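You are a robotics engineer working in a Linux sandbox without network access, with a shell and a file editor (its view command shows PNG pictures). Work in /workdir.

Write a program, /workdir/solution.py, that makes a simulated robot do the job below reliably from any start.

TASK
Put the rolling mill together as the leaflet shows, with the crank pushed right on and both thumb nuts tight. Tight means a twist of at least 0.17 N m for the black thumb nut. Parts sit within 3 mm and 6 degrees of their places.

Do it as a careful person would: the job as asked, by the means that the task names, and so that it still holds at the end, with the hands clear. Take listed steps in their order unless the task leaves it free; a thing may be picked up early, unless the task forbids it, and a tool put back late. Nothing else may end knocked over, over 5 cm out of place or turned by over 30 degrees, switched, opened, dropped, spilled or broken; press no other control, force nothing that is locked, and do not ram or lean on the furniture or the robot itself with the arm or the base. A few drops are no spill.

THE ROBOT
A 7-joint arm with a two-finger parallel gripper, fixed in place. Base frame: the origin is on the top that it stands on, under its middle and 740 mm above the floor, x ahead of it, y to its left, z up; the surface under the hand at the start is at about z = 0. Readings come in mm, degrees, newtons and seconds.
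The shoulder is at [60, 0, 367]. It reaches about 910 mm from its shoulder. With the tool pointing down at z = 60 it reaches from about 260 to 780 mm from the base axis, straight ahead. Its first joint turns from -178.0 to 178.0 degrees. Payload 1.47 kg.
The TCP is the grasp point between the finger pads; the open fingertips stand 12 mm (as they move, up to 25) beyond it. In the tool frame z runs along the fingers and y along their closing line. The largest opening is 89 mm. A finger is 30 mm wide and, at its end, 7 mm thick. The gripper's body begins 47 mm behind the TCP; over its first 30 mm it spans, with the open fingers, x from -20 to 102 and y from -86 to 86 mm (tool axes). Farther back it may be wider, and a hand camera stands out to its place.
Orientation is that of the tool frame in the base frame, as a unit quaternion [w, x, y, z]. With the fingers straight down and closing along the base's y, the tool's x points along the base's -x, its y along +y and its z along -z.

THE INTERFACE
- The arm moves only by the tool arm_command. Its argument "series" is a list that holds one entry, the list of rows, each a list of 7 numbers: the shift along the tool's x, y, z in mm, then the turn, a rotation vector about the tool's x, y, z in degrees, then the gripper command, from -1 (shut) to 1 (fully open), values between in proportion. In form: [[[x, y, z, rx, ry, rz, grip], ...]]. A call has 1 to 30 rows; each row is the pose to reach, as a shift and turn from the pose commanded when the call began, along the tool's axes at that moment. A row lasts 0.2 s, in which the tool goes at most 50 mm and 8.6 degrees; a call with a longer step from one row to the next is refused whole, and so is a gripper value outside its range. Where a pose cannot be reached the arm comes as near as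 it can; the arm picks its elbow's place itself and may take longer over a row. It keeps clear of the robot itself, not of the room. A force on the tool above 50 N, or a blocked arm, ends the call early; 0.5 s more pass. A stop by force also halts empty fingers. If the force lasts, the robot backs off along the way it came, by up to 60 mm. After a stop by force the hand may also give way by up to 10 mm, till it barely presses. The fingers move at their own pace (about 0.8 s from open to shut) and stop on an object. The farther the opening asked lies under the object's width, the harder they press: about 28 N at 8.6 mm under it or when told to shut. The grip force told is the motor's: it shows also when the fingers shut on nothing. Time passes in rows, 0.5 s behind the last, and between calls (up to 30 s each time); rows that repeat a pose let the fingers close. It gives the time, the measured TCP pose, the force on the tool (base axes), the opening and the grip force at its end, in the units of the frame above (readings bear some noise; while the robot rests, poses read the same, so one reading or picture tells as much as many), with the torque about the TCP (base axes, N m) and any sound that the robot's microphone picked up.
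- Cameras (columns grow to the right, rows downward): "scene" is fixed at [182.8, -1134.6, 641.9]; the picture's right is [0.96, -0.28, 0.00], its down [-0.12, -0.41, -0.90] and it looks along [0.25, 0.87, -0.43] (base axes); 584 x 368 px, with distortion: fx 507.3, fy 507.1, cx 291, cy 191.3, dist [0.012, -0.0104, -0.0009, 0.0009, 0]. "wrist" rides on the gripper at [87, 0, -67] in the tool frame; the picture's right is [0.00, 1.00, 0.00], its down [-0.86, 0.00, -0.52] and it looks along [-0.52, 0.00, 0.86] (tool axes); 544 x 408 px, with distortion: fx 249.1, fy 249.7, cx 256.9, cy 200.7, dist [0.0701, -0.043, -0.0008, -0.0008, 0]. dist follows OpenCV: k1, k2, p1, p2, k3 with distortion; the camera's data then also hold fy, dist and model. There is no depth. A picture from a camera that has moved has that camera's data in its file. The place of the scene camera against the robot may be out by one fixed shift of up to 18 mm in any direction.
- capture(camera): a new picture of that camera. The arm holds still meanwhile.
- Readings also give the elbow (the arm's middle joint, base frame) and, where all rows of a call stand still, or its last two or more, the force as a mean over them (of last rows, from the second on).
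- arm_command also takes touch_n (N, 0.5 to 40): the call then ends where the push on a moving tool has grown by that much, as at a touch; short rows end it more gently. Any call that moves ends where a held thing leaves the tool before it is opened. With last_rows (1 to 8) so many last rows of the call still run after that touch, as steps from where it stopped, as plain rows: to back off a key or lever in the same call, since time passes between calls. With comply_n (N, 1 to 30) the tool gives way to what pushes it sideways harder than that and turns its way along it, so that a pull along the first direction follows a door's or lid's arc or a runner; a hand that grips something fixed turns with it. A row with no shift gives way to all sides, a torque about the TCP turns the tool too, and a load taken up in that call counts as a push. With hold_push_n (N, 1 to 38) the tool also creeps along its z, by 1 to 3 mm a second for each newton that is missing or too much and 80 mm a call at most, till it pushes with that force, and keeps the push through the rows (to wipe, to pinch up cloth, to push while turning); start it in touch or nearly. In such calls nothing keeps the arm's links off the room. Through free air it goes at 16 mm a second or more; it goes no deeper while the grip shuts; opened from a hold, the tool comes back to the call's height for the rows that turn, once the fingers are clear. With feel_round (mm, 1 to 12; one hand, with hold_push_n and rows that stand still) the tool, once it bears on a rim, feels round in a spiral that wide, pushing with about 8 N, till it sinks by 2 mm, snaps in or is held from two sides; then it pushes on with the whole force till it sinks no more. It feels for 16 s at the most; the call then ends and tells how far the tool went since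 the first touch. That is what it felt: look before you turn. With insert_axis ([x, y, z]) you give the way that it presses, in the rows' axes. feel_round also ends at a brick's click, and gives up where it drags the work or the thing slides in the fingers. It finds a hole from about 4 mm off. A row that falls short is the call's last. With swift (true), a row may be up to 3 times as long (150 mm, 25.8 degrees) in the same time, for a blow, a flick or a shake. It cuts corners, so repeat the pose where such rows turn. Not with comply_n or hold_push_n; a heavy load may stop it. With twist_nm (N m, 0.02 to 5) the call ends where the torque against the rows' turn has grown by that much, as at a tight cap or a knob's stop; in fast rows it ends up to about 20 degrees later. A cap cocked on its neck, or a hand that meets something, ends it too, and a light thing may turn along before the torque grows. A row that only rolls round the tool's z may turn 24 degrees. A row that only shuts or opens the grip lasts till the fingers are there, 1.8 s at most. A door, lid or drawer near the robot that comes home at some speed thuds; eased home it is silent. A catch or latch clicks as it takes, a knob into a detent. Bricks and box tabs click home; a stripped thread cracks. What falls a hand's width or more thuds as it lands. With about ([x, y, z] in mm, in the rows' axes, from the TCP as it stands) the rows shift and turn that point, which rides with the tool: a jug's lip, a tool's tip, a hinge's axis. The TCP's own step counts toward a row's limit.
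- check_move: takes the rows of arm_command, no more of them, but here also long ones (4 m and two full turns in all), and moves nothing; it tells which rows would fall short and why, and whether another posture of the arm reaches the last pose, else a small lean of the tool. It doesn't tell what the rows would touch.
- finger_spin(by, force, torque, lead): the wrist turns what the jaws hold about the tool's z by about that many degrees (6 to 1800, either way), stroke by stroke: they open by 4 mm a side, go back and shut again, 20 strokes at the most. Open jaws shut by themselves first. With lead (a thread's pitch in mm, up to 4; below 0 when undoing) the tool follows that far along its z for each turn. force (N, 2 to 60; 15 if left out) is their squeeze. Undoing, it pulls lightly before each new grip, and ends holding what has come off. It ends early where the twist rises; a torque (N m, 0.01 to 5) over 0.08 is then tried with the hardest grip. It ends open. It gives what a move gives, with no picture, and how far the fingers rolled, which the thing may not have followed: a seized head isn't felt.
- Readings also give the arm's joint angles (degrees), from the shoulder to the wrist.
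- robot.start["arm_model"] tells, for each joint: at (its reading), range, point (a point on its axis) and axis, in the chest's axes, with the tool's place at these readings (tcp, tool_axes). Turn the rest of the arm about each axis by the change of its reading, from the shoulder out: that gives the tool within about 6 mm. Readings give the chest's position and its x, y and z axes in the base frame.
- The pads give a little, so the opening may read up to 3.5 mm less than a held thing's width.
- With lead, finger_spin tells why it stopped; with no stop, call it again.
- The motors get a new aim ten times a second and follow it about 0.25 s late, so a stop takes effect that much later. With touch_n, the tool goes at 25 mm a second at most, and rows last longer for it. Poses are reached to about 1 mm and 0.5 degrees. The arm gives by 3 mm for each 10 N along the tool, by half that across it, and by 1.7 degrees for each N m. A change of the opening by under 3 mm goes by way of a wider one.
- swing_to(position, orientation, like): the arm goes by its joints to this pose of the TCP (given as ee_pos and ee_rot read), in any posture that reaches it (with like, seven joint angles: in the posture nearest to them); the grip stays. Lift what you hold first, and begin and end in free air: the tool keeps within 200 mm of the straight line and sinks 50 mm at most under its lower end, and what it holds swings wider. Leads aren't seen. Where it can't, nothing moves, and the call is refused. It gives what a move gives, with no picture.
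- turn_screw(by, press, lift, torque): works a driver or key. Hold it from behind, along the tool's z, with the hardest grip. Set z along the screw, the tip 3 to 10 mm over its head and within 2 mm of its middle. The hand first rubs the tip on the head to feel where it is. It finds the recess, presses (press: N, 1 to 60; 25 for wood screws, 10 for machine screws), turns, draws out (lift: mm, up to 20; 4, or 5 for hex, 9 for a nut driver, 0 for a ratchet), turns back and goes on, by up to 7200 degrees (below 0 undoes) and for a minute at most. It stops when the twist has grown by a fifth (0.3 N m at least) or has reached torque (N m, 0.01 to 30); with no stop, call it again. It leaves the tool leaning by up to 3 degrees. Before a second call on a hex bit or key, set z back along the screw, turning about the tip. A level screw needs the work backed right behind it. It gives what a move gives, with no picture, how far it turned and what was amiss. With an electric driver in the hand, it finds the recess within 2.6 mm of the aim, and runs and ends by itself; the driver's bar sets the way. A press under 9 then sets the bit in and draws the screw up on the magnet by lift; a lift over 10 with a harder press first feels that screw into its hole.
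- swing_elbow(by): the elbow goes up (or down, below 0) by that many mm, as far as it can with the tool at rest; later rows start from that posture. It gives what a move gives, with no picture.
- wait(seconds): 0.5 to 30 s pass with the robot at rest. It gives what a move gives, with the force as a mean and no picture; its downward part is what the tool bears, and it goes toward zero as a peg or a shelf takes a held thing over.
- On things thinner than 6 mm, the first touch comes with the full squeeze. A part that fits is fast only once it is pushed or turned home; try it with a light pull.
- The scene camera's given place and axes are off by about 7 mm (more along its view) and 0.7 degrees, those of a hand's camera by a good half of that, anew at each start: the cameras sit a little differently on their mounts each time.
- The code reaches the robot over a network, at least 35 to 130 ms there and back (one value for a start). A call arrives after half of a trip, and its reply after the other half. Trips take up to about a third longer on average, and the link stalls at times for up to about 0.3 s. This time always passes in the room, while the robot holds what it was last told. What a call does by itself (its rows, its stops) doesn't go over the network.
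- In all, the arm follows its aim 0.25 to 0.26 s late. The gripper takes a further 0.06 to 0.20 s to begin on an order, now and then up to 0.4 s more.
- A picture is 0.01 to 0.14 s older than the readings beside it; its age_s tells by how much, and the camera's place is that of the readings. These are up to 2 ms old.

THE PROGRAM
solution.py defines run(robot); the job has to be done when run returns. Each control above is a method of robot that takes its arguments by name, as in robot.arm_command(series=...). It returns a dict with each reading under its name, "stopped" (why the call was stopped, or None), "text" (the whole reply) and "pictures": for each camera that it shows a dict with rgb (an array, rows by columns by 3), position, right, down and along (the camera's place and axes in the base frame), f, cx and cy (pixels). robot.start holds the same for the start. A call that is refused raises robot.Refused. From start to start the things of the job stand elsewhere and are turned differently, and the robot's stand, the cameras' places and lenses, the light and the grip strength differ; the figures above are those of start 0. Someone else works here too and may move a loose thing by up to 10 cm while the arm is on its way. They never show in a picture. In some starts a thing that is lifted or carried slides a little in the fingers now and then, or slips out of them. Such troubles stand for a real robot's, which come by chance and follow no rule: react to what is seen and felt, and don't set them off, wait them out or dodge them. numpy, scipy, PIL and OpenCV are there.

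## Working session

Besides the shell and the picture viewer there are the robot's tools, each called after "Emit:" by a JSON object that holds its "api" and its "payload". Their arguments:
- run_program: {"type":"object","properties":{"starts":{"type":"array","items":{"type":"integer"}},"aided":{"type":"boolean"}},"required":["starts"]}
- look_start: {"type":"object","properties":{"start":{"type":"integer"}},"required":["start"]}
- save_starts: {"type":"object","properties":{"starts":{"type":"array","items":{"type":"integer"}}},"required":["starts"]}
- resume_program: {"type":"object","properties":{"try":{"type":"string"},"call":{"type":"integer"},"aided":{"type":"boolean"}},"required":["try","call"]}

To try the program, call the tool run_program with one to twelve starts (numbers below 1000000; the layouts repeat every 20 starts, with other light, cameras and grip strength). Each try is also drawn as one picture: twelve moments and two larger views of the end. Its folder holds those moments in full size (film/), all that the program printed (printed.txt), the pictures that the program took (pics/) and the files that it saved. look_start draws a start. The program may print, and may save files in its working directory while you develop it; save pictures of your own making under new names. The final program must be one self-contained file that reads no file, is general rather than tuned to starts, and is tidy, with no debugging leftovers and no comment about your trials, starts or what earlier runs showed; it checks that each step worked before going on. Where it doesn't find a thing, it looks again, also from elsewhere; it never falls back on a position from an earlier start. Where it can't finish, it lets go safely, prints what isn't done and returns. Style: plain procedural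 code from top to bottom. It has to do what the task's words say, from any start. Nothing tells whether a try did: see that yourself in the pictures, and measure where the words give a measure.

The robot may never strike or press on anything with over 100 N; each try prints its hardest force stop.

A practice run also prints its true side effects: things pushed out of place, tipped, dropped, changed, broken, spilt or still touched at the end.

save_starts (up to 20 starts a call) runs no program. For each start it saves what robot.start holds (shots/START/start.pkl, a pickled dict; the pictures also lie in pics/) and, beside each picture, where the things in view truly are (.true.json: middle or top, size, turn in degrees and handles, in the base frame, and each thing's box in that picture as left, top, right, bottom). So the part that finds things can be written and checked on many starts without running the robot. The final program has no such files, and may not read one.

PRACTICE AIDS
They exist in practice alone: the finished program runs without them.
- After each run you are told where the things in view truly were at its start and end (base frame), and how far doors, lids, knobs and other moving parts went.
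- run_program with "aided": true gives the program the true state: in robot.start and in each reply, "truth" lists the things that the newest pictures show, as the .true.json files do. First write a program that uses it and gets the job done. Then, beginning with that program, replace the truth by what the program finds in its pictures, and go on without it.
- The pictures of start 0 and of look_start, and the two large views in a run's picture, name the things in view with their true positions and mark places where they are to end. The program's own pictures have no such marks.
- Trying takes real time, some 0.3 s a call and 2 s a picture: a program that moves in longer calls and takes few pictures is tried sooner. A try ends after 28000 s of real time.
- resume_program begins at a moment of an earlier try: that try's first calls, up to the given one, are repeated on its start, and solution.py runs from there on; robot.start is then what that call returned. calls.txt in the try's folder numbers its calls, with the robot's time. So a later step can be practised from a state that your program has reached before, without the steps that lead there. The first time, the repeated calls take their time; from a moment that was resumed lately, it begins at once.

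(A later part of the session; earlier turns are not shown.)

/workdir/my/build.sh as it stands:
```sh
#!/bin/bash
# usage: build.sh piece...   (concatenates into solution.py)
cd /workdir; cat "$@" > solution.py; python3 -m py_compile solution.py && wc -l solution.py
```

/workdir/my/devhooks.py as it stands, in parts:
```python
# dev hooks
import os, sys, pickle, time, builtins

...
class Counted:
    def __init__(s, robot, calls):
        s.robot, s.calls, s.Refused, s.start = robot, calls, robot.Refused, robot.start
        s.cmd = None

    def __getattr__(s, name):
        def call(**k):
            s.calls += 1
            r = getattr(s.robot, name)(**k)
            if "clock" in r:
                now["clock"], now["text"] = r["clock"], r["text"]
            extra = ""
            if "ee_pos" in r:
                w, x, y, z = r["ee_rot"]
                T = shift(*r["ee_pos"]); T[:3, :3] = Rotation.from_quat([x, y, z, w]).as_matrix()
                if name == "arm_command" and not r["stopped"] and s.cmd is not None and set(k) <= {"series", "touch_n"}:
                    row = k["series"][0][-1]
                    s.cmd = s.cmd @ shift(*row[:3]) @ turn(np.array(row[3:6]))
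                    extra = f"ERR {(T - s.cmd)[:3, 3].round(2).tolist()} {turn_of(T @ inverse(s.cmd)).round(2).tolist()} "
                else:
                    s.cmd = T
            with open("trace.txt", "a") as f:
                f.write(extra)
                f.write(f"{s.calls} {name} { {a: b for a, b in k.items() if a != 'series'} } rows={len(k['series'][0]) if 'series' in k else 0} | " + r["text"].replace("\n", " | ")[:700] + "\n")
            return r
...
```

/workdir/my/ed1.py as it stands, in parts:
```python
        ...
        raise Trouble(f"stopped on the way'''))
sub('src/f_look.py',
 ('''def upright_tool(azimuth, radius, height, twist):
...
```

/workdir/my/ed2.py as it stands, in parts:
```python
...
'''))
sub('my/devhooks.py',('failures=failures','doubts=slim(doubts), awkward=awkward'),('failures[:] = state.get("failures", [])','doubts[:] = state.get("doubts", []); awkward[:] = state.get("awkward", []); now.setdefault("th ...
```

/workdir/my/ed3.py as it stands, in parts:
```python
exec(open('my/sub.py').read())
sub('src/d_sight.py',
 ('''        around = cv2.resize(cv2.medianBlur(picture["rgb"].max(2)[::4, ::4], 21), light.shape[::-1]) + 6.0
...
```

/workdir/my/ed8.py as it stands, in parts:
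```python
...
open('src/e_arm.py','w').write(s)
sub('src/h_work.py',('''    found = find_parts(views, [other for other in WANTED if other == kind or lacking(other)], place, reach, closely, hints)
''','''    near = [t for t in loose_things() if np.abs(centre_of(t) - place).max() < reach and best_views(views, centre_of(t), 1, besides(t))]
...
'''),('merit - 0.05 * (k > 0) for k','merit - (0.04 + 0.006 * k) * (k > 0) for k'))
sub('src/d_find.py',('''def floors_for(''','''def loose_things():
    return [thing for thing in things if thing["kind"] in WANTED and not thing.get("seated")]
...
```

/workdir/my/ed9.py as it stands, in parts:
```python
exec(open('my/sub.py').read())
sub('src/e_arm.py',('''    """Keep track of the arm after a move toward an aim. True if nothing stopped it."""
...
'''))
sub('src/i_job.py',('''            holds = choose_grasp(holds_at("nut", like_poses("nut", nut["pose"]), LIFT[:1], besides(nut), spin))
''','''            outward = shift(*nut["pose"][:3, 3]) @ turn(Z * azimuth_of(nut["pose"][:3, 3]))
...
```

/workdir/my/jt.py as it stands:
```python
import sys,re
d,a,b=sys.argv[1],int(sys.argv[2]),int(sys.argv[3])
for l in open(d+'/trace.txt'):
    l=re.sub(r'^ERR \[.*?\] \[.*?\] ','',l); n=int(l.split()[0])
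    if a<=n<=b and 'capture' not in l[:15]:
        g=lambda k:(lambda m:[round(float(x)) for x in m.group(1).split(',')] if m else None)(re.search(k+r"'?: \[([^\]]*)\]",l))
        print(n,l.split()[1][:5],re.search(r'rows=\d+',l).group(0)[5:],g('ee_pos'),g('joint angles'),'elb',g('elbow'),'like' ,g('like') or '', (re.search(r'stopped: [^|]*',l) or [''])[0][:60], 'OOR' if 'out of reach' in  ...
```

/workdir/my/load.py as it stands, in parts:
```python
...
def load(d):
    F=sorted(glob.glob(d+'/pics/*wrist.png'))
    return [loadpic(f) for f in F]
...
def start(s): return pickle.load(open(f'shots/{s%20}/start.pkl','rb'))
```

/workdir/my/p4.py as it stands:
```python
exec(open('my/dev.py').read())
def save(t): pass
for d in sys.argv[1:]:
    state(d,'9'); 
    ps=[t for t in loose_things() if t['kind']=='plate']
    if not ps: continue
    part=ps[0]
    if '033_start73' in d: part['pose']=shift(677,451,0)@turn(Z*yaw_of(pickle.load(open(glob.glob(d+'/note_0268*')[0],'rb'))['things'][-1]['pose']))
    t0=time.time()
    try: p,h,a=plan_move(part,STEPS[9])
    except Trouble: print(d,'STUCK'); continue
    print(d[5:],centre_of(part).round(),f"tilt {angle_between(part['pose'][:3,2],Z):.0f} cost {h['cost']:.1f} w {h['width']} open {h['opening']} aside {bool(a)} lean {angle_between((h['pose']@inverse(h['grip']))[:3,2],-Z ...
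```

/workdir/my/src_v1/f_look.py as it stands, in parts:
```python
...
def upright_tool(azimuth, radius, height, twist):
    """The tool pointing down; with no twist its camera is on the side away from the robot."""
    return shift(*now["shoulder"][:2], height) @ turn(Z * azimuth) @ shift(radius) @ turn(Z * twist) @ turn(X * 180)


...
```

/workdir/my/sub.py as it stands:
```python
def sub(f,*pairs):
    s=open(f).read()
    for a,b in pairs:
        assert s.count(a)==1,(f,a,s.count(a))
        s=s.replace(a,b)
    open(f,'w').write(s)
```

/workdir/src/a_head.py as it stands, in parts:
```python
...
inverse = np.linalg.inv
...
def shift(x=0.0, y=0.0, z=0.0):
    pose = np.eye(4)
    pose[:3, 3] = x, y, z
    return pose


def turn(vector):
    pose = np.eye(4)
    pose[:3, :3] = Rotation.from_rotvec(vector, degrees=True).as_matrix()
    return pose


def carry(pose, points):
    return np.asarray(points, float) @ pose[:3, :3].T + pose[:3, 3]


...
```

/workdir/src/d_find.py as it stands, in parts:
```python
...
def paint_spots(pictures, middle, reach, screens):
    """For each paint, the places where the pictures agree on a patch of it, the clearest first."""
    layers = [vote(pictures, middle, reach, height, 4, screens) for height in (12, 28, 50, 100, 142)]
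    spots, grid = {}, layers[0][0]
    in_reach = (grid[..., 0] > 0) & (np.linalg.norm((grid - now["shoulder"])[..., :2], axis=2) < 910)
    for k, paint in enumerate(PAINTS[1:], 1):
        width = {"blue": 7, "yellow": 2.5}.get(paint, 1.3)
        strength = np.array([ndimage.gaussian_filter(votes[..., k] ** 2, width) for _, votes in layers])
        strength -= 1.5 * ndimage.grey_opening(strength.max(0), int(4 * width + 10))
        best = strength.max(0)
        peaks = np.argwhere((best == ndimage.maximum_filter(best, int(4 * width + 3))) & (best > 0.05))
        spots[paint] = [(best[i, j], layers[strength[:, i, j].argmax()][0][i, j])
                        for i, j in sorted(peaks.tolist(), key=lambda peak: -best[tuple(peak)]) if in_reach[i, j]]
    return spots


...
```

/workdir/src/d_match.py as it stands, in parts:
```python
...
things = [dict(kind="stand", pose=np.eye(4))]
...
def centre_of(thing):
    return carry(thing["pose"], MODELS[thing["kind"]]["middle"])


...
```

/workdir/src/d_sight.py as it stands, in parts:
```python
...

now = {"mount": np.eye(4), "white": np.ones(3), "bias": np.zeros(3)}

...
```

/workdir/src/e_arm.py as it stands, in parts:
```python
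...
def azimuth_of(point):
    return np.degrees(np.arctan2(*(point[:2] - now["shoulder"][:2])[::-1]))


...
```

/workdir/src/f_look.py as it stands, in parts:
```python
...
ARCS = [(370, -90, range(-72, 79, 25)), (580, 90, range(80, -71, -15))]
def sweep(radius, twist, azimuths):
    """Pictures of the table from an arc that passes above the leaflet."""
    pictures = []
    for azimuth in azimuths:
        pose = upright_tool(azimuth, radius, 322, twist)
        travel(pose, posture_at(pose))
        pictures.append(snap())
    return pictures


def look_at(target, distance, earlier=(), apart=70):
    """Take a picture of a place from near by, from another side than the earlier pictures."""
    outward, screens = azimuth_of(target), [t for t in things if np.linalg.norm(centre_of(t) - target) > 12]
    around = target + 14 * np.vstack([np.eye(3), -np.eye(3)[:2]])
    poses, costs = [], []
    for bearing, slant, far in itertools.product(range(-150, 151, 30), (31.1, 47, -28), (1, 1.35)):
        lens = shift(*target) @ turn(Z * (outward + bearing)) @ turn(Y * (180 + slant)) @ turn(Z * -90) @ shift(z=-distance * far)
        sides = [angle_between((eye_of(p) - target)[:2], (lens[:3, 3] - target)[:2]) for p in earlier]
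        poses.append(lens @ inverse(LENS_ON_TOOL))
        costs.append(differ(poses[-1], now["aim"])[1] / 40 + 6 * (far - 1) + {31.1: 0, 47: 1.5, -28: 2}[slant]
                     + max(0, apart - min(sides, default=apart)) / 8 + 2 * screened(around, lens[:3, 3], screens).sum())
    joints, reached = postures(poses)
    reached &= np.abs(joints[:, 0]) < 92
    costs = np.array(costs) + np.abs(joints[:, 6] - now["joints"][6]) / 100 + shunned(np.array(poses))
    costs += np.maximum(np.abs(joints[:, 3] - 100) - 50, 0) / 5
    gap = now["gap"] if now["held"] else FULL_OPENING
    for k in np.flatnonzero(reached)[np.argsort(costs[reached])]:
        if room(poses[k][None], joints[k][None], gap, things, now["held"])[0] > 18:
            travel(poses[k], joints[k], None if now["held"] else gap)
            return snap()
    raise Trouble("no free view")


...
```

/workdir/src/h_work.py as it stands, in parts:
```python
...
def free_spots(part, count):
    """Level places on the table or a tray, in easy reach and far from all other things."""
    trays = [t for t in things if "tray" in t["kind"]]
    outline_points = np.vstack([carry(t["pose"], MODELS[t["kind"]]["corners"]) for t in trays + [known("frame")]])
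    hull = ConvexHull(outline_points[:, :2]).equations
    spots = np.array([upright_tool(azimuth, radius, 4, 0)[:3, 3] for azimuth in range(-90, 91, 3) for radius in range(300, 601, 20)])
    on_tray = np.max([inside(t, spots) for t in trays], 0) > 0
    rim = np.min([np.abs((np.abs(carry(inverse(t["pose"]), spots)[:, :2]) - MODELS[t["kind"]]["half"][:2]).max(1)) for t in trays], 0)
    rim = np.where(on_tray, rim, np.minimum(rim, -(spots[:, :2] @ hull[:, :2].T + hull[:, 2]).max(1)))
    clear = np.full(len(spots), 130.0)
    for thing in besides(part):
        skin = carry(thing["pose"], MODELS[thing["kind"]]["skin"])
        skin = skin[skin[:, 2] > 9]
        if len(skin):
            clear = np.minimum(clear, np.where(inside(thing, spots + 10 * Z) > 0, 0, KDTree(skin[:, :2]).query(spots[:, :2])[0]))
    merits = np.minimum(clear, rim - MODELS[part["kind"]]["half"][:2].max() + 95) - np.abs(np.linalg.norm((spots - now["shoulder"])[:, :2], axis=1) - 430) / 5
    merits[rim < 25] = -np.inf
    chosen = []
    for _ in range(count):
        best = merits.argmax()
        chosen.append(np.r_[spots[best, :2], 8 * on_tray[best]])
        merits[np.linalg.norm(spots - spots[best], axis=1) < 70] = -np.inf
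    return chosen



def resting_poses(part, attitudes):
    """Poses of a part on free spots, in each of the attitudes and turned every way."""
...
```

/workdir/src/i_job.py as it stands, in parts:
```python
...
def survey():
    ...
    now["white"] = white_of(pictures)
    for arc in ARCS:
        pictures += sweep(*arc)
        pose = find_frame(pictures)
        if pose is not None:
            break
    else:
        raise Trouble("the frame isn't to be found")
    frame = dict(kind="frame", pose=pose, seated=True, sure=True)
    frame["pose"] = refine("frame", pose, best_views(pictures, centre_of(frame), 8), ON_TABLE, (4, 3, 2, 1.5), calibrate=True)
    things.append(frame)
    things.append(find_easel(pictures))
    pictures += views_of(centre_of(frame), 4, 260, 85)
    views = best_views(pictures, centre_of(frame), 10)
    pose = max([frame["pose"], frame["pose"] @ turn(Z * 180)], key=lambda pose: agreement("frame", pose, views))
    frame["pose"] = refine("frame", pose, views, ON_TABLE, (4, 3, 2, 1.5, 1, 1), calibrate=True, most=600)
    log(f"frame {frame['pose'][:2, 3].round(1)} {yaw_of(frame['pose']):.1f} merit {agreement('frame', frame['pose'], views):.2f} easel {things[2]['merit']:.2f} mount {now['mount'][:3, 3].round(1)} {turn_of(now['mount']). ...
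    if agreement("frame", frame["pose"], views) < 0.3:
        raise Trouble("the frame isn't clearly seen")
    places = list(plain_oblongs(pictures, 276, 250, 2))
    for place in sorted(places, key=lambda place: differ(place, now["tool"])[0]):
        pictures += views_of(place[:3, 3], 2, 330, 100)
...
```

```bash
cd /workdir && export OMP_NUM_THREADS=1 OPENBLAS_NUM_THREADS=1 && python3 - <<'E'
exec(open('my/sub.py').read())
sub('src/d_sight.py',('now = {"mount": np.eye(4), "white": np.ones(3), "bias": np.zeros(3)}','now = {"mount": np.eye(4), "white": np.ones(3), "bias": np.zeros(3), "ahead": 0}'))
sub('src/d_find.py',('''    in_reach = (grid[..., 0] > 0) & (np.linalg.norm((grid - now["shoulder"])[..., :2], axis=2) < 910)
''','''    away = carry(turn(Z * -now["ahead"]), grid - now["shoulder"])[..., :2]
    in_reach = (away[..., 0] > -60) & (np.linalg.norm(away, axis=2) < 910)
'''))
sub('src/f_look.py',('pose = upright_tool(azimuth, radius, 322, twist)','pose = upright_tool(now["ahead"] + azimuth, radius, 322, twist)'),
('reached &= np.abs(joints[:, 0]) < 92','reached &= np.abs(joints[:, 0] - now["ahead"]) < 92'))
sub('src/h_work.py',('''    spots = np.array([upright_tool(azimuth, radius, 4, 0)[:3, 3] for azimuth in range(-90, 91, 3) for radius in range(300, 601, 20)])
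''','''    spots = np.array([upright_tool(now["ahead"] + azimuth, radius, 4, 0)[:3, 3]
                      for azimuth in range(-90, 91, 3) for radius in range(300, 601, 20)])
'''),('''    return chosen



def resting''','''    return chosen


def resting'''))
sub('src/i_job.py',('''    frame = dict(kind="frame", pose=pose, seated=True, sure=True)
''','''    frame = dict(kind="frame", pose=pose, seated=True, sure=True)
    off_side = azimuth_of(centre_of(frame)) - np.clip(azimuth_of(centre_of(frame)), 0, 60)
    if abs(off_side - now["ahead"]) > 12:
        now["ahead"] = off_side
        pictures += sweep(*ARCS[0])
'''))
sub('my/devhooks.py',('''        s.cmd = None

''','''        s.cmd = None
        s.d = json.load(open("/workdir/my/fake.json")).get(os.getcwd().split("start")[-1], 0) if os.path.exists("/workdir/my/fake.json") else 0
        s.F = shift(60) @ turn(Z * s.d) @ shift(-60)
        if s.d:
            s.start = s.fake(dict(s.start))
            a = s.start["arm_model"] = dict(s.start["arm_model"])
            a.update(at=[a["at"][0] + s.d, *a["at"][1:]], point=carry(s.F, np.array(a["point"])), axis=np.array(a["axis"]) @ s.F[:3, :3].T,
                     tcp=carry(s.F, np.array(a["tcp"])), tool_axes=np.array(a["tool_axes"]) @ s.F[:3, :3].T)
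            things[0]["pose"] = s.F

    def quat(s, q, sign):
        x, y, z, w = (Rotation.from_rotvec([0, 0, sign * s.d], degrees=True) * Rotation.from_quat([*q[1:], q[0]])).as_quat()
        return [w, x, y, z]

    def fake(s, r):
        if "ee_pos" in r:
            r.update({"ee_pos": carry(s.F, np.array(r["ee_pos"])), "ee_rot": s.quat(r["ee_rot"], 1), "joint angles": [r["joint angles"][0] + s.d, *r["joint angles"][1:]]})
        r["pictures"] = {n: dict(p, position=carry(s.F, np.array(p["position"])), **{k: s.F[:3, :3] @ p[k] for k in ("right", "down", "along")}) for n, p in r.get("pictures", {}).items()}
        return r

'''),('''            r = getattr(s.robot, name)(**k)
''','''            if s.d and name == "swing_to":
                k = dict(position=carry(inverse(s.F), np.array(k["position"])).tolist(), orientation=s.quat(k["orientation"], -1), like=[k["like"][0] - s.d, *k["like"][1:]])
            r = getattr(s.robot, name)(**k)
            r = s.fake(dict(r)) if s.d else r
'''),('import os, sys, pickle, time, builtins','import os, sys, pickle, time, builtins, json'))
E
grep -n "def carry" -A4 src/*.py; echo '{"96": -45, "90": -45, "112": 45, "101": -45}' > my/fake.json; my/build.sh $(cat my/pieces) my/devhooks.py && python3 my/lint.py | grep -v "unused local"; python3 my/p4.py runs/033_start65;  rm -rf runs/033_*/pics
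```

```text
src/a_head.py:40:def carry(pose, points):
src/a_head.py-41-    return np.asarray(points, float) @ pose[:3, :3].T + pose[:3, 3]
src/a_head.py-42-
src/a_head.py-43-
src/a_head.py-44-def turn_of(pose):
2116 solution.py
unused globals {'time'}
033_start65 [406. 112.  11.] tilt 0 cost 3.2 w 36 open 54.0 aside False lean 0 [7. 0. 3.] 3.3s
```

Emit:
{"api": "run_program", "payload": {"starts": [96,90,112,101,84,99,98,88]}}

```text
start 96: the program ran to its end; ended at 1202 s after 531 calls; force stops 0; side effects: none; picture: runs/037_start96/film.png
truly, at the start (base frame, mm): rolling mill frame middle [488.0, -32.0, 74.0], turned 147.0 degrees; bronze bearing block middle [605.0, -85.0, 16.0], turned 57.0 degrees; bronze bearing block middle [274.0, -435.0, 16.0], turned -138.0 degrees; bronze bearing block middle [282.0, -397.0, 12.0], turned 30.0 degrees; bronze bearing block middle [668.0, -64.0, 16.0], turned 32.0 degrees; long shaft roller middle [249.0, -119.0, 28.0], turned 45.0 degrees; steel pressure block middle [304.0, -20.0, 14.0], turned 77.0 degrees; grooved roller middle [285.0, -175.0, 28.0], turned 45.0 degrees; steel pressure block middle [453.0, -274.0, 11.0], turned -8.0 degrees; yellow gear guard middle [155.0, -224.0, 14.0], turned 59.0 degrees; mill top plate middle [562.0, 153.0, 28.0], turned -76.0 degrees; brass adjusting gear middle [661.0, 74.0, 21.0], turned 45.0 degrees; brass adjusting gear middle [721.0, 134.0, 21.0], turned 45.0 degrees; red adjusting handle middle [790.0, 16.0, 26.0], turned 176.0 degrees; rolling mill crank middle [715.0, 291.0, 37.0], turned 115.0 degrees; black thumb nut middle [720.0, -48.0, 8.0], turned 106.0 degrees
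truly, at the end (base frame, mm): rolling mill frame middle [488.0, -32.0, 74.0], turned 147.0 degrees; bronze bearing block middle [442.0, -2.0, 66.0], turned 147.0 degrees; bronze bearing block middle [509.0, -45.0, 97.0], turned 147.0 degrees; bronze bearing block middle [442.0, -2.0, 97.0], turned 147.0 degrees; bronze bearing block middle [509.0, -46.0, 66.0], turned 147.0 degrees; long shaft roller middle [470.0, -20.0, 66.0], turned 147.0 degrees; steel pressure block middle [509.0, -46.0, 118.0], turned 147.0 degrees; grooved roller middle [481.0, -27.0, 97.0], turned 147.0 degrees; yellow gear guard middle [528.0, -59.0, 66.0], turned 147.0 degrees; mill top plate middle [475.0, -25.0, 138.0], turned 147.0 degrees; brass adjusting gear middle [509.0, -46.0, 141.0], turned -47.0 degrees; brass adjusting gear middle [442.0, -3.0, 141.0], turned -48.0 degrees; red adjusting handle middle [476.0, -25.0, 162.0], turned 147.0 degrees; rolling mill crank middle [412.0, 18.0, 47.0], turned 147.0 degrees; black thumb nut middle [530.0, -12.0, 143.0], turned 130.0 degrees; black thumb nut middle [420.0, -36.0, 143.0], turned -94.0 degrees

start 90: the program ran to its end; ended at 7 s after 4 calls; force stops 0; side effects: none; picture: runs/037_start90/film.png
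truly, at the start (base frame, mm): rolling mill frame middle [442.0, 138.0, 74.0], turned -142.0 degrees; bronze bearing block middle [445.0, -178.0, 19.0], turned 175.0 degrees; bronze bearing block middle [268.0, 80.0, 24.0], turned -22.0 degrees; bronze bearing block middle [610.0, 70.0, 16.0], turned -131.0 degrees; bronze bearing block middle [508.0, 54.0, 16.0], turned 151.0 degrees; long shaft roller middle [219.0, -30.0, 28.0], turned 45.0 degrees; steel pressure block middle [325.0, 4.0, 14.0], turned -3.0 degrees; grooved roller middle [255.0, -86.0, 28.0], turned 45.0 degrees; steel pressure block middle [444.0, -15.0, 6.0], turned -179.0 degrees; yellow gear guard middle [254.0, -254.0, 62.0], turned -56.0 degrees; mill top plate middle [562.0, 287.0, 28.0], turned 43.0 degrees; brass adjusting gear middle [620.0, 191.0, 21.0], turned 43.0 degrees; brass adjusting gear middle [682.0, 249.0, 21.0], turned 43.0 degrees; red adjusting handle middle [763.0, 320.0, 34.0], turned 75.0 degrees; rolling mill crank middle [665.0, 363.0, 37.0], turned 171.0 degrees; black thumb nut middle [674.0, 67.0, 12.0], turned -142.0 degrees
truly, at the end (base frame, mm): rolling mill frame middle [442.0, 138.0, 74.0], turned -142.0 degrees; bronze bearing block middle [445.0, -178.0, 19.0], turned 175.0 degrees; bronze bearing block middle [268.0, 80.0, 24.0], turned -22.0 degrees; bronze bearing block middle [610.0, 70.0, 16.0], turned -131.0 degrees; bronze bearing block middle [508.0, 54.0, 16.0], turned 151.0 degrees; long shaft roller middle [219.0, -30.0, 28.0], turned 45.0 degrees; steel pressure block middle [325.0, 4.0, 14.0], turned -3.0 degrees; grooved roller middle [255.0, -86.0, 28.0], turned 45.0 degrees; steel pressure block middle [444.0, -15.0, 6.0], turned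 -179.0 degrees; yellow gear guard middle [254.0, -254.0, 62.0], turned -56.0 degrees; mill top plate middle [562.0, 287.0, 28.0], turned 43.0 degrees; brass adjusting gear middle [620.0, 191.0, 21.0], turned 43.0 degrees; brass adjusting gear middle [682.0, 249.0, 21.0], turned 43.0 degrees; red adjusting handle middle [763.0, 320.0, 34.0], turned 75.0 degrees; rolling mill crank middle [665.0, 363.0, 37.0], turned 171.0 degrees; black thumb nut middle [674.0, 67.0, 12.0], turned -142.0 degrees
Not done: bearing, bearing, long roller, bearing, bearing, grooved roller, pressure block, pressure block, guard, plate, nut, nut, gear, gear, handle, crank (the table couldn't be made out)

start 112: the program ran to its end; ended at 1112 s after 493 calls; force stops 0; side effects: none; picture: runs/037_start112/film.png
truly, at the start (base frame, mm): rolling mill frame middle [256.0, 412.0, 74.0], turned 84.0 degrees; bronze bearing block middle [440.0, 142.0, 24.0], turned -5.0 degrees; bronze bearing block middle [489.0, 214.0, 20.0], turned 103.0 degrees; bronze bearing block middle [434.0, 324.0, 16.0], turned 11.0 degrees; bronze bearing block middle [201.0, 296.0, 16.0], turned -52.0 degrees; long shaft roller middle [226.0, 133.0, 28.0], turned 90.0 degrees; steel pressure block middle [376.0, 108.0, 14.0], turned 159.0 degrees; grooved roller middle [291.0, 119.0, 28.0], turned 90.0 degrees; steel pressure block middle [507.0, 24.0, 6.0], turned -11.0 degrees; yellow gear guard middle [368.0, -78.0, 54.0], turned 171.0 degrees; mill top plate middle [415.0, 478.0, 16.0], turned 86.0 degrees; brass adjusting gear middle [359.0, 576.0, 21.0], turned 88.0 degrees; brass adjusting gear middle [362.0, 660.0, 21.0], turned 88.0 degrees; red adjusting handle middle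 [482.0, 629.0, 26.0], turned -28.0 degrees; rolling mill crank middle [272.0, 788.0, 37.0], turned 84.0 degrees; black thumb nut middle [300.0, 542.0, 16.0], turned 72.0 degrees
truly, at the end (base frame, mm): rolling mill frame middle [256.0, 412.0, 74.0], turned 84.0 degrees; bronze bearing block middle [262.0, 466.0, 66.0], turned -96.0 degrees; bronze bearing block middle [261.0, 466.0, 97.0], turned 84.0 degrees; long shaft roller middle [258.0, 435.0, 66.0], turned 84.0 degrees; steel pressure block middle [254.0, 387.0, 118.0], turned 84.0 degrees; grooved roller middle [256.0, 422.0, 97.0], turned 84.0 degrees; steel pressure block middle [262.0, 466.0, 118.0], turned -96.0 degrees; yellow gear guard middle [250.0, 364.0, 66.0], turned 84.0 degrees; mill top plate middle [258.0, 426.0, 138.0], turned 84.0 degrees; brass adjusting gear middle [253.0, 387.0, 141.0], turned 69.0 degrees; brass adjusting gear middle [263.0, 467.0, 141.0], turned 54.0 degrees; red adjusting handle middle [258.0, 427.0, 162.0], turned -97.0 degrees; rolling mill crank middle [265.0, 503.0, 47.0], turned 84.0 degrees; black thumb nut middle [293.0, 383.0, 143.0], turned 87.0 degrees; black thumb nut middle [222.0, 471.0, 143.0], turned -7.0 degrees; rolling mill leaflet middle [14.0, 448.0, 133.0], turned 96.0 degrees

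start 101: the program ran to its end; ended at 6 s after 4 calls; force stops 0; side effects: none; picture: runs/037_start101/film.png
truly, at the start (base frame, mm): rolling mill frame middle [414.0, 136.0, 74.0], turned -42.0 degrees; bronze bearing block middle [498.0, 1.0, 16.0], turned 22.0 degrees; bronze bearing block middle [335.0, -276.0, 19.0], turned 134.0 degrees; bronze bearing block middle [533.0, 164.0, 16.0], turned -22.0 degrees; bronze bearing block middle [472.0, 267.0, 16.0], turned 40.0 degrees; long shaft roller middle [254.0, 5.0, 28.0], turned 45.0 degrees; steel pressure block middle [652.0, 46.0, 6.0], turned 56.0 degrees; grooved roller middle [290.0, -51.0, 28.0], turned 45.0 degrees; steel pressure block middle [610.0, 138.0, 6.0], turned -179.0 degrees; yellow gear guard middle [369.0, -156.0, 62.0], turned -42.0 degrees; mill top plate middle [583.0, 289.0, 28.0], turned 119.0 degrees; brass adjusting gear middle [666.0, 226.0, 21.0], turned 44.0 degrees; brass adjusting gear middle [727.0, 286.0, 21.0], turned 44.0 degrees; red adjusting handle middle [782.0, 144.0, 26.0], turned -161.0 degrees; rolling mill crank middle [704.0, 475.0, 37.0], turned 168.0 degrees; black thumb nut middle [740.0, 203.0, 16.0], turned 73.0 degrees
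truly, at the end (base frame, mm): rolling mill frame middle [414.0, 136.0, 74.0], turned -42.0 degrees; bronze bearing block middle [498.0, 1.0, 16.0], turned 22.0 degrees; bronze bearing block middle [335.0, -276.0, 19.0], turned 134.0 degrees; bronze bearing block middle [533.0, 164.0, 16.0], turned -22.0 degrees; bronze bearing block middle [472.0, 267.0, 16.0], turned 40.0 degrees; long shaft roller middle [254.0, 5.0, 28.0], turned 45.0 degrees; steel pressure block middle [652.0, 46.0, 6.0], turned 56.0 degrees; grooved roller middle [290.0, -51.0, 28.0], turned 45.0 degrees; steel pressure block middle [610.0, 138.0, 6.0], turned -179.0 degrees; yellow gear guard middle [369.0, -156.0, 62.0], turned -42.0 degrees; mill top plate middle [583.0, 289.0, 28.0], turned 119.0 degrees; brass adjusting gear middle [666.0, 226.0, 21.0], turned 44.0 degrees; brass adjusting gear middle [727.0, 286.0, 21.0], turned 44.0 degrees; red adjusting handle middle [782.0, 144.0, 26.0], turned -161.0 degrees; rolling mill crank middle [704.0, 475.0, 37.0], turned 168.0 degrees; black thumb nut middle [740.0, 203.0, 16.0], turned 73.0 degrees
Not done: bearing, bearing, long roller, bearing, bearing, grooved roller, pressure block, pressure block, guard, plate, nut, nut, gear, gear, handle, crank (the table couldn't be made out)

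start 84: the program ran to its end; ended at 1035 s after 452 calls; force stops 0; side effects: none; picture: runs/037_start84/film.png
truly, at the start (base frame, mm): rolling mill frame middle [586.0, 13.0, 74.0], turned -27.0 degrees; bronze bearing block middle [381.0, 70.0, 16.0], turned 77.0 degrees; bronze bearing block middle [234.0, -250.0, 24.0], turned -174.0 degrees; bronze bearing block middle [284.0, -181.0, 24.0], turned -9.0 degrees; bronze bearing block middle [431.0, 115.0, 16.0], turned 99.0 degrees; long shaft roller middle [242.0, -61.0, 28.0], turned 43.0 degrees; steel pressure block middle [551.0, -121.0, 6.0], turned 146.0 degrees; grooved roller middle [276.0, -118.0, 28.0], turned 43.0 degrees; steel pressure block middle [412.0, -202.0, 14.0], turned 93.0 degrees; yellow gear guard middle [361.0, -352.0, 54.0], turned 155.0 degrees; mill top plate middle [599.0, 239.0, 28.0], turned 45.0 degrees; brass adjusting gear middle [661.0, 145.0, 21.0], turned 45.0 degrees; brass adjusting gear middle [721.0, 205.0, 21.0], turned 45.0 degrees; red adjusting handle middle [483.0, 165.0, 12.0], turned 154.0 degrees; rolling mill crank middle [646.0, 357.0, 37.0], turned 108.0 degrees; black thumb nut middle [766.0, 74.0, 8.0], turned 119.0 degrees
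truly, at the end (base frame, mm): rolling mill frame middle [586.0, 13.0, 74.0], turned -27.0 degrees; bronze bearing block middle [635.0, -11.0, 97.0], turned 153.0 degrees; bronze bearing block middle [565.0, 25.0, 97.0], turned -27.0 degrees; bronze bearing block middle [564.0, 25.0, 66.0], turned 153.0 degrees; bronze bearing block middle [635.0, -12.0, 66.0], turned 153.0 degrees; long shaft roller middle [607.0, 2.0, 66.0], turned -27.0 degrees; steel pressure block middle [635.0, -11.0, 118.0], turned -27.0 degrees; grooved roller middle [595.0, 9.0, 97.0], turned -28.0 degrees; steel pressure block middle [565.0, 25.0, 118.0], turned 153.0 degrees; yellow gear guard middle [544.0, 34.0, 66.0], turned -27.0 degrees; mill top plate middle [601.0, 7.0, 138.0], turned -27.0 degrees; brass adjusting gear middle [636.0, -12.0, 141.0], turned -42.0 degrees; brass adjusting gear middle [565.0, 24.0, 141.0], turned -42.0 degrees; red adjusting handle middle [601.0, 7.0, 162.0], turned -26.0 degrees; rolling mill crank middle [667.0, -29.0, 47.0], turned -27.0 degrees; black thumb nut middle [546.0, -11.0, 143.0], turned 140.0 degrees

start 99: the program ran to its end; ended at 1020 s after 445 calls; force stops 0; side effects: none; picture: runs/037_start99/film.png
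truly, at the start (base frame, mm): rolling mill frame middle [509.0, 25.0, 74.0], turned 59.0 degrees; bronze bearing block middle [215.0, -229.0, 24.0], turned -23.0 degrees; bronze bearing block middle [361.0, 17.0, 12.0], turned 53.0 degrees; bronze bearing block middle [623.0, -57.0, 16.0], turned -160.0 degrees; long shaft roller middle [232.0, -70.0, 28.0], turned 42.0 degrees; steel pressure block middle [406.0, -187.0, 14.0], turned -169.0 degrees; grooved roller middle [265.0, -128.0, 28.0], turned 42.0 degrees; steel pressure block middle [436.0, 138.0, 6.0], turned -151.0 degrees; yellow gear guard middle [525.0, -185.0, 54.0], turned 167.0 degrees; mill top plate middle [572.0, 251.0, 28.0], turned 46.0 degrees; brass adjusting gear middle [673.0, 156.0, 21.0], turned 45.0 degrees; brass adjusting gear middle [733.0, 217.0, 21.0], turned 45.0 degrees; red adjusting handle middle [855.0, 279.0, 34.0], turned -46.0 degrees; rolling mill crank middle [608.0, 410.0, 23.0], turned -93.0 degrees; black thumb nut middle [651.0, 51.0, 8.0], turned -173.0 degrees; black thumb nut middle [790.0, 170.0, 16.0], turned -9.0 degrees
truly, at the end (base frame, mm): rolling mill frame middle [509.0, 25.0, 74.0], turned 59.0 degrees; long shaft roller middle [521.0, 43.0, 66.0], turned 60.0 degrees; steel pressure block middle [496.0, 4.0, 118.0], turned 59.0 degrees; yellow gear guard middle [484.0, -16.0, 66.0], turned 58.0 degrees; mill top plate middle [517.0, 38.0, 138.0], turned 59.0 degrees; brass adjusting gear middle [538.0, 72.0, 141.0], turned 44.0 degrees; brass adjusting gear middle [496.0, 5.0, 141.0], turned 29.0 degrees; red adjusting handle middle [517.0, 39.0, 162.0], turned 58.0 degrees; rolling mill crank middle [556.0, 103.0, 47.0], turned 59.0 degrees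; black thumb nut middle [504.0, 93.0, 143.0], turned 170.0 degrees; black thumb nut middle [530.0, -17.0, 143.0], turned -42.0 degrees; rolling mill leaflet middle [303.0, 244.0, 133.0], turned 44.0 degrees

start 98: the program ran to its end; ended at 1235 s after 578 calls; force stops 0; side effects: none; picture: runs/037_start98/film.png
truly, at the start (base frame, mm): rolling mill frame middle [549.0, 31.0, 74.0], turned 34.0 degrees; bronze bearing block middle [310.0, -309.0, 24.0], turned 30.0 degrees; bronze bearing block middle [610.0, -65.0, 16.0], turned -144.0 degrees; bronze bearing block middle [465.0, -108.0, 24.0], turned 35.0 degrees; bronze bearing block middle [290.0, -14.0, 19.0], turned 123.0 degrees; long shaft roller middle [289.0, -101.0, 28.0], turned 45.0 degrees; steel pressure block middle [364.0, -387.0, 10.0], turned -54.0 degrees; grooved roller middle [325.0, -157.0, 28.0], turned 45.0 degrees; steel pressure block middle [507.0, -254.0, 10.0], turned -8.0 degrees; yellow gear guard middle [440.0, 9.0, 19.0], turned -1.0 degrees; mill top plate middle [635.0, 198.0, 28.0], turned 48.0 degrees; brass adjusting gear middle [702.0, 107.0, 21.0], turned 48.0 degrees; brass adjusting gear middle [759.0, 170.0, 21.0], turned 48.0 degrees; red adjusting handle middle [802.0, 291.0, 34.0], turned 98.0 degrees; rolling mill crank middle [654.0, 301.0, 37.0], turned -10.0 degrees; black thumb nut middle [662.0, -29.0, 8.0], turned 128.0 degrees
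truly, at the end (base frame, mm): rolling mill frame middle [549.0, 31.0, 74.0], turned 34.0 degrees; bronze bearing block middle [594.0, 62.0, 66.0], turned 34.0 degrees; bronze bearing block middle [595.0, 61.0, 97.0], turned -146.0 degrees; long shaft roller middle [568.0, 45.0, 66.0], turned 34.0 degrees; steel pressure block middle [529.0, 17.0, 118.0], turned 34.0 degrees; grooved roller middle [558.0, 36.0, 97.0], turned 34.0 degrees; steel pressure block middle [595.0, 61.0, 118.0], turned -146.0 degrees; yellow gear guard middle [510.0, 5.0, 66.0], turned 33.0 degrees; mill top plate middle [562.0, 40.0, 138.0], turned 34.0 degrees; brass adjusting gear middle [529.0, 18.0, 141.0], turned 19.0 degrees; brass adjusting gear middle [595.0, 62.0, 141.0], turned 19.0 degrees; red adjusting handle middle [562.0, 40.0, 162.0], turned 33.0 degrees; rolling mill crank middle [626.0, 82.0, 47.0], turned 34.0 degrees; black thumb nut middle [550.0, -16.0, 143.0], turned 146.0 degrees; black thumb nut middle [573.0, 95.0, 143.0], turned -93.0 degrees; rolling mill leaflet middle [340.0, 219.0, 133.0], turned 45.0 degrees

start 88: the program ran to its end; ended at 908 s after 382 calls; force stops 0; side effects: none; picture: runs/037_start88/film.png
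truly, at the start (base frame, mm): rolling mill frame middle [408.0, 129.0, 74.0], turned -154.0 degrees; bronze bearing block middle [318.0, -208.0, 24.0], turned 144.0 degrees; bronze bearing block middle [355.0, -174.0, 24.0], turned -47.0 degrees; bronze bearing block middle [415.0, -220.0, 16.0], turned -124.0 degrees; bronze bearing block middle [249.0, -180.0, 24.0], turned 46.0 degrees; long shaft roller middle [219.0, -30.0, 28.0], turned 45.0 degrees; steel pressure block middle [466.0, -144.0, 11.0], turned -104.0 degrees; grooved roller middle [255.0, -86.0, 28.0], turned 45.0 degrees; steel pressure block middle [250.0, -253.0, 14.0], turned -127.0 degrees; yellow gear guard middle [591.0, 87.0, 54.0], turned -139.0 degrees; mill top plate middle [523.0, -33.0, 12.0], turned -91.0 degrees; brass adjusting gear middle [622.0, 182.0, 21.0], turned 45.0 degrees; brass adjusting gear middle [681.0, 243.0, 21.0], turned 45.0 degrees; red adjusting handle middle [801.0, 260.0, 34.0], turned -117.0 degrees; rolling mill crank middle [746.0, 353.0, 37.0], turned -17.0 degrees; black thumb nut middle [736.0, 94.0, 8.0], turned 169.0 degrees
truly, at the end (base frame, mm): rolling mill frame middle [408.0, 129.0, 74.0], turned -154.0 degrees; bronze bearing block middle [359.0, 105.0, 97.0], turned -154.0 degrees; bronze bearing block middle [359.0, 106.0, 66.0], turned -154.0 degrees; long shaft roller middle [387.0, 119.0, 66.0], turned -154.0 degrees; grooved roller middle [400.0, 126.0, 97.0], turned -154.0 degrees; steel pressure block middle [431.0, 139.0, 118.0], turned -154.0 degrees; yellow gear guard middle [451.0, 150.0, 66.0], turned -155.0 degrees; mill top plate middle [395.0, 123.0, 138.0], turned 26.0 degrees; brass adjusting gear middle [431.0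, 140.0, 141.0], turned 11.0 degrees; brass adjusting gear middle [359.0, 106.0, 141.0], turned -4.0 degrees; red adjusting handle middle [395.0, 123.0, 162.0], turned 26.0 degrees; black thumb nut middle [375.0, 69.0, 143.0], turned 132.0 degrees; black thumb nut middle [413.0, 176.0, 143.0], turned 18.0 degrees; rolling mill leaflet middle [279.0, 293.0, 133.0], turned 48.0 degrees; roller board middle [283.0, -106.0, 15.0], turned 45.0 degrees
```

```bash
cd /workdir; for s in 90 101; do echo "== $s"; cat runs/037_start$s/log.txt | cut -c1-200; python3 my/jt.py runs/037_start$s 0 10 | cut -c1-200; cut -c1-420 runs/037_start$s/trace.txt; done
```

```text
== 90
!! no free way
!! no free way
!! no free way
!! Not done: bearing, bearing, long roller, bearing, bearing, grooved roller, pressure block, pressure block, guard, plate, nut, nut, gear, gear, handle, crank (the table couldn't be made out)
1 arm_c 2 [445, -127, 370] [-106, -50, 64, 121, 44, 88, 124] elb [163, 191, 574] like   
2 arm_c 1 [445, -127, 370] [-106, -50, 64, 121, 43, 88, 124] elb [163, 191, 574] like   
3 arm_c 1 [445, -127, 370] [-106, -50, 64, 121, 43, 88, 124] elb [163, 191, 574] like   
4 swing 0 [440, -126, 361] [-18, -14, 0, 126, 0, 68, 0] elb [38, 5, 665] like [-18, -14, 0, 127, 0, 68, 0]  
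1 arm_command {} rows=2 | clock: 1.0 | ee_pos: [444.8, -127.4, 370.0] | ee_rot: [0.002, 0.0, 1.0, -0.001] | ft_force: [0.4, -0.1, -0.4] | ft_torque: [0.0, 0.0, 0.03] | finger_gap: 88.7 | gripper_force: 0.0 | joint angles: [-105.6, -50.1, 63.6, 121.0, 43.5, 87.7, 124.5] | elbow: [163.2, 190.6, 574.0] | joints allow a turn about the tool's z of: [70.0, -330.0] | chest position: [0.1, -0.1, 367.0] | chest axes: [[1.0, 0
ERR [0.14, 0.0, -0.5] [0.24, 0.08, 0.11] 2 arm_command {} rows=1 | clock: 1.8 | ee_pos: [444.9, -127.3, 369.5] | ee_rot: [0.0, -0.001, 1.0, 0.0] | ft_force: [0.1, 0.0, 0.0] | mean force: [0.29, 0.36, 0.21] | ft_torque: [0.03, -0.03, -0.05] | finger_gap: 88.7 | gripper_force: 0.0 | joint angles: [-105.8, -50.0, 63.7, 120.9, 43.4, 87.7, 124.5] | elbow: [163.2, 190.6, 574.0] | joints allow a turn about the tool's z of: 
ERR [0.07, 0.07, -0.65] [0.24, 0.08, 0.11] 3 arm_command {} rows=1 | clock: 2.6 | ee_pos: [444.8, -127.3, 369.5] | ee_rot: [0.0, -0.001, 1.0, 0.0] | ft_force: [-0.1, -0.1, -0.4] | ft_torque: [0.0, -0.04, 0.01] | finger_gap: 88.7 | gripper_force: 0.1 | joint angles: [-105.8, -50.0, 63.7, 120.9, 43.4, 87.7, 124.5] | elbow: [163.2, 190.6, 574.0] | joints allow a turn about the tool's z of: [70.0, -330.0] | chest positio
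4 swing_to {'position': [439.8861950071687, -125.67381145172187, 360.0], 'orientation': [np.float64(6.045219837458458e-17), np.float64(0.9872593210821887), np.float64(-0.1591195554805753), np.float64(-9.743262715051798e-18)], 'like': [-18.30689822664683, -14.491339303851397, 0.0010408949689522048, 126.5892497972243, 0.00018584799240879154, 67.90520978595065, 0.0031217598236876346]} rows=0 | clock: 6.6 | ee_pos: [439.
== 101
!! no free way
!! no free way
!! no free way
!! Not done: bearing, bearing, long roller, bearing, bearing, grooved roller, pressure block, pressure block, guard, plate, nut, nut, gear, gear, handle, crank (the table couldn't be made out)
1 arm_c 1 [445, -112, 368] [-104, -52, 63, 122, 44, 89, 126] elb [157, 197, 567] like   
2 arm_c 1 [447, -111, 370] [-104, -52, 63, 121, 44, 89, 126] elb [156, 196, 568] like   
3 arm_c 1 [447, -111, 370] [-104, -52, 63, 121, 44, 89, 126] elb [154, 196, 567] like   
4 swing 0 [444, -111, 360] [-16, -14, 0, 127, 0, 68, 0] elb [40, 6, 665] like [-16, -15, 0, 127, 0, 68, 0]  
1 arm_command {} rows=1 | clock: 0.8 | ee_pos: [445.3, -111.6, 368.4] | ee_rot: [0.001, -0.001, 1.0, 0.0] | ft_force: [0.1, 0.0, 1.0] | ft_torque: [-0.01, 0.0, -0.04] | finger_gap: 88.6 | gripper_force: 0.1 | joint angles: [-103.8, -51.9, 63.0, 121.6, 44.5, 88.8, 125.5] | elbow: [157.1, 196.7, 566.6] | joints allow a turn about the tool's z of: [70.0, -330.0] | chest position: [0.1, 0.0, 366.9] | chest axes: [[1.0, 0
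ERR [1.56, -0.71, 1.22] [0.08, 0.08, -0.0] 2 arm_command {} rows=1 | clock: 1.6 | ee_pos: [446.9, -111.0, 370.1] | ee_rot: [0.0, -0.001, 1.0, 0.0] | ft_force: [0.4, 0.7, 0.1] | ft_torque: [-0.03, -0.02, 0.0] | finger_gap: 88.6 | gripper_force: 0.1 | joint angles: [-104.0, -51.7, 63.1, 121.1, 44.4, 89.0, 125.7] | elbow: [156.4, 196.5, 567.5] | joints allow a turn about the tool's z of: [60.0, -330.0] | chest position:
ERR [1.34, -0.64, 1.02] [0.08, 0.08, -0.0] 3 arm_command {} rows=1 | clock: 2.3 | ee_pos: [446.7, -111.1, 369.9] | ee_rot: [0.0, -0.001, 1.0, 0.0] | ft_force: [0.0, 0.2, -0.1] | mean force: [0.29, -0.26, 0.61] | ft_torque: [0.01, 0.0, 0.02] | finger_gap: 88.6 | gripper_force: 0.0 | joint angles: [-104.0, -51.7, 63.1, 121.1, 44.4, 89.0, 125.7] | elbow: [154.3, 195.5, 567.0] | joints allow a turn about the tool's z of:
4 swing_to {'position': [444.49452692131257, -110.46584212238764, 360.0], 'orientation': [np.float64(6.063330593008674e-17), np.float64(0.9902170319197667), np.float64(-0.13953576493504333), np.float64(-8.544101394713917e-18)], 'like': [-16.044409837207134, -14.505626112115712, -0.00010900924820201256, 126.5881875776665, 0.0022113154938191893, 67.90917451989284, -0.006052956861873618]} rows=0 | clock: 5.5 | ee_pos: [
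```

```bash
cd /workdir && for r in runs/037_start{96,112,84,99,98,88}; do echo "== $r"; grep -E "^!!|SHORT|REFUSED|TURNED|leads|^frame|^found" $r/log.txt | cut -c1-190 | uniq | head -20; done
```

```text
== runs/037_start96
  REFUSED [ 50. -19.   3. 137.   1.  62.  89.] [ 78. -19.  -0. 137.  -0.  62.  90.] it found no way there; nothing moved
frame [ 337.2 -310.5] 101.9 merit 0.77 easel 0.75 mount [ 4.4 -3.7  0.7] [ 0.27  0.15 -0.1 ] white [1.01 1.   0.96]
found ease 0.75 roll 0.64 gear 0.55 nut 0.90 nut 0.90 bear 0.81 plat 0.79 pres 0.76 bear 0.75 gear 0.70 groo 0.68 gear 0.64 long 0.63 bear 0.61 hand 0.61 cran 0.54 guar 0.86? pres 0.78?
!! bearing: the fingers met something
!! bearing: it slipped in the fingers or out of them
!! pressure block: the grasp missed
!! crank: it slipped in the fingers or out of them
== runs/037_start112
  REFUSED [ 50. -25.   3. 132.  -0.  73. -42.] [-35. -47.   0. 151.  -0.  76.   0.] it found no way there; nothing moved
frame [-101.4  440.6] 128.8 merit 0.75 easel 0.69 mount [2.3 0.3 0.1] [-0.19  0.78 -0.29] white [1.1  1.   0.96]
found ease 0.69 roll 0.62 gear 0.59 nut 0.83 nut 0.83 guar 0.71 pres 0.68 bear 0.67 cran 0.66 gear 0.66 gear 0.62 long 0.61 bear 0.53 plat 0.81? pres 0.72? bear 0.65? bear 0.58 groo 0.52? ha
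!! bearing: it slipped in the fingers or out of them
  TURNED 0.76 4
!! bearing: it has turned in the fingers
== runs/037_start84
frame [600.3   7.1] -27.2 merit 0.75 easel 0.64 mount [-3.1 -0.2  7.6] [-0.08 -0.09  0.01] white [1.02 1.   0.98]
found ease 0.64 roll 0.66 gear 0.59 nut 0.89 nut 0.83 bear 0.79 bear 0.79 plat 0.78 bear 0.72 gear 0.72 gear 0.71 bear 0.69 pres 0.69 guar 0.66 long 0.63 groo 0.62 pres 0.57 cran 0.57 hand 0
!! pressure block: the grasp missed
== runs/037_start99
frame [516.5  38.7] 58.6 merit 0.74 easel 0.67 mount [-1.2 -0.6 -2.2] [ 0.12  0.47 -0.31] white [1. 1. 1.]
found ease 0.67 roll 0.70 gear 0.57 nut 0.81 nut 0.77 pres 0.77 plat 0.77 bear 0.75 pres 0.72 bear 0.70 bear 0.69 long 0.64 guar 0.62 gear 0.62 groo 0.57 gear 0.57 hand 0.52 bear 0.71? cran 
  TURNED 0.38 3
!! crank: it has turned in the fingers
== runs/037_start98
frame [561.9  40.4] 33.5 merit 0.75 easel 0.68 mount [ 4.4 -5.7 -8.5] [-0.33  0.01  0.42] white [1.05 1.   0.93]
found ease 0.68 roll 0.63 gear 0.60 nut 0.84 nut 0.81 bear 0.81 plat 0.81 bear 0.75 bear 0.73 gear 0.70 gear 0.68 long 0.67 cran 0.65 groo 0.65 guar 0.85? pres 0.77? pres 0.72? bear 0.40?
!! pressure block: it slipped in the fingers or out of them
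!! pressure block: it doesn't lie as it seemed to
!! pressure block: it slipped in the fingers or out of them
  REFUSED [  48.   29.  -73.  108. -110.  -75.  109.] [ 25.   6. -52. 116. -60.  -1.  61.] it found no way there; nothing moved
  REFUSED [ 41.  36. -89.  99. -99. -32. 123.] [  2. -18. -31. 124.  -9.  72.  13.] it found no way there; nothing moved
!! gear: it slipped in the fingers or out of them
== runs/037_start88
frame [393.7 122.8] -154.4 merit 0.76 easel 0.69 mount [-0.2 -1.8  3.6] [ 0.16  0.25 -0.12] white [0.99 1.   1.  ]
found ease 0.69 roll 0.68 gear 0.66 nut 0.87 plat 0.82 nut 0.82 pres 0.78 bear 0.76 bear 0.75 bear 0.74 bear 0.71 gear 0.66 gear 0.64 long 0.64 groo 0.63 hand 0.59 cran 0.57 pres 0.72? guar 
```

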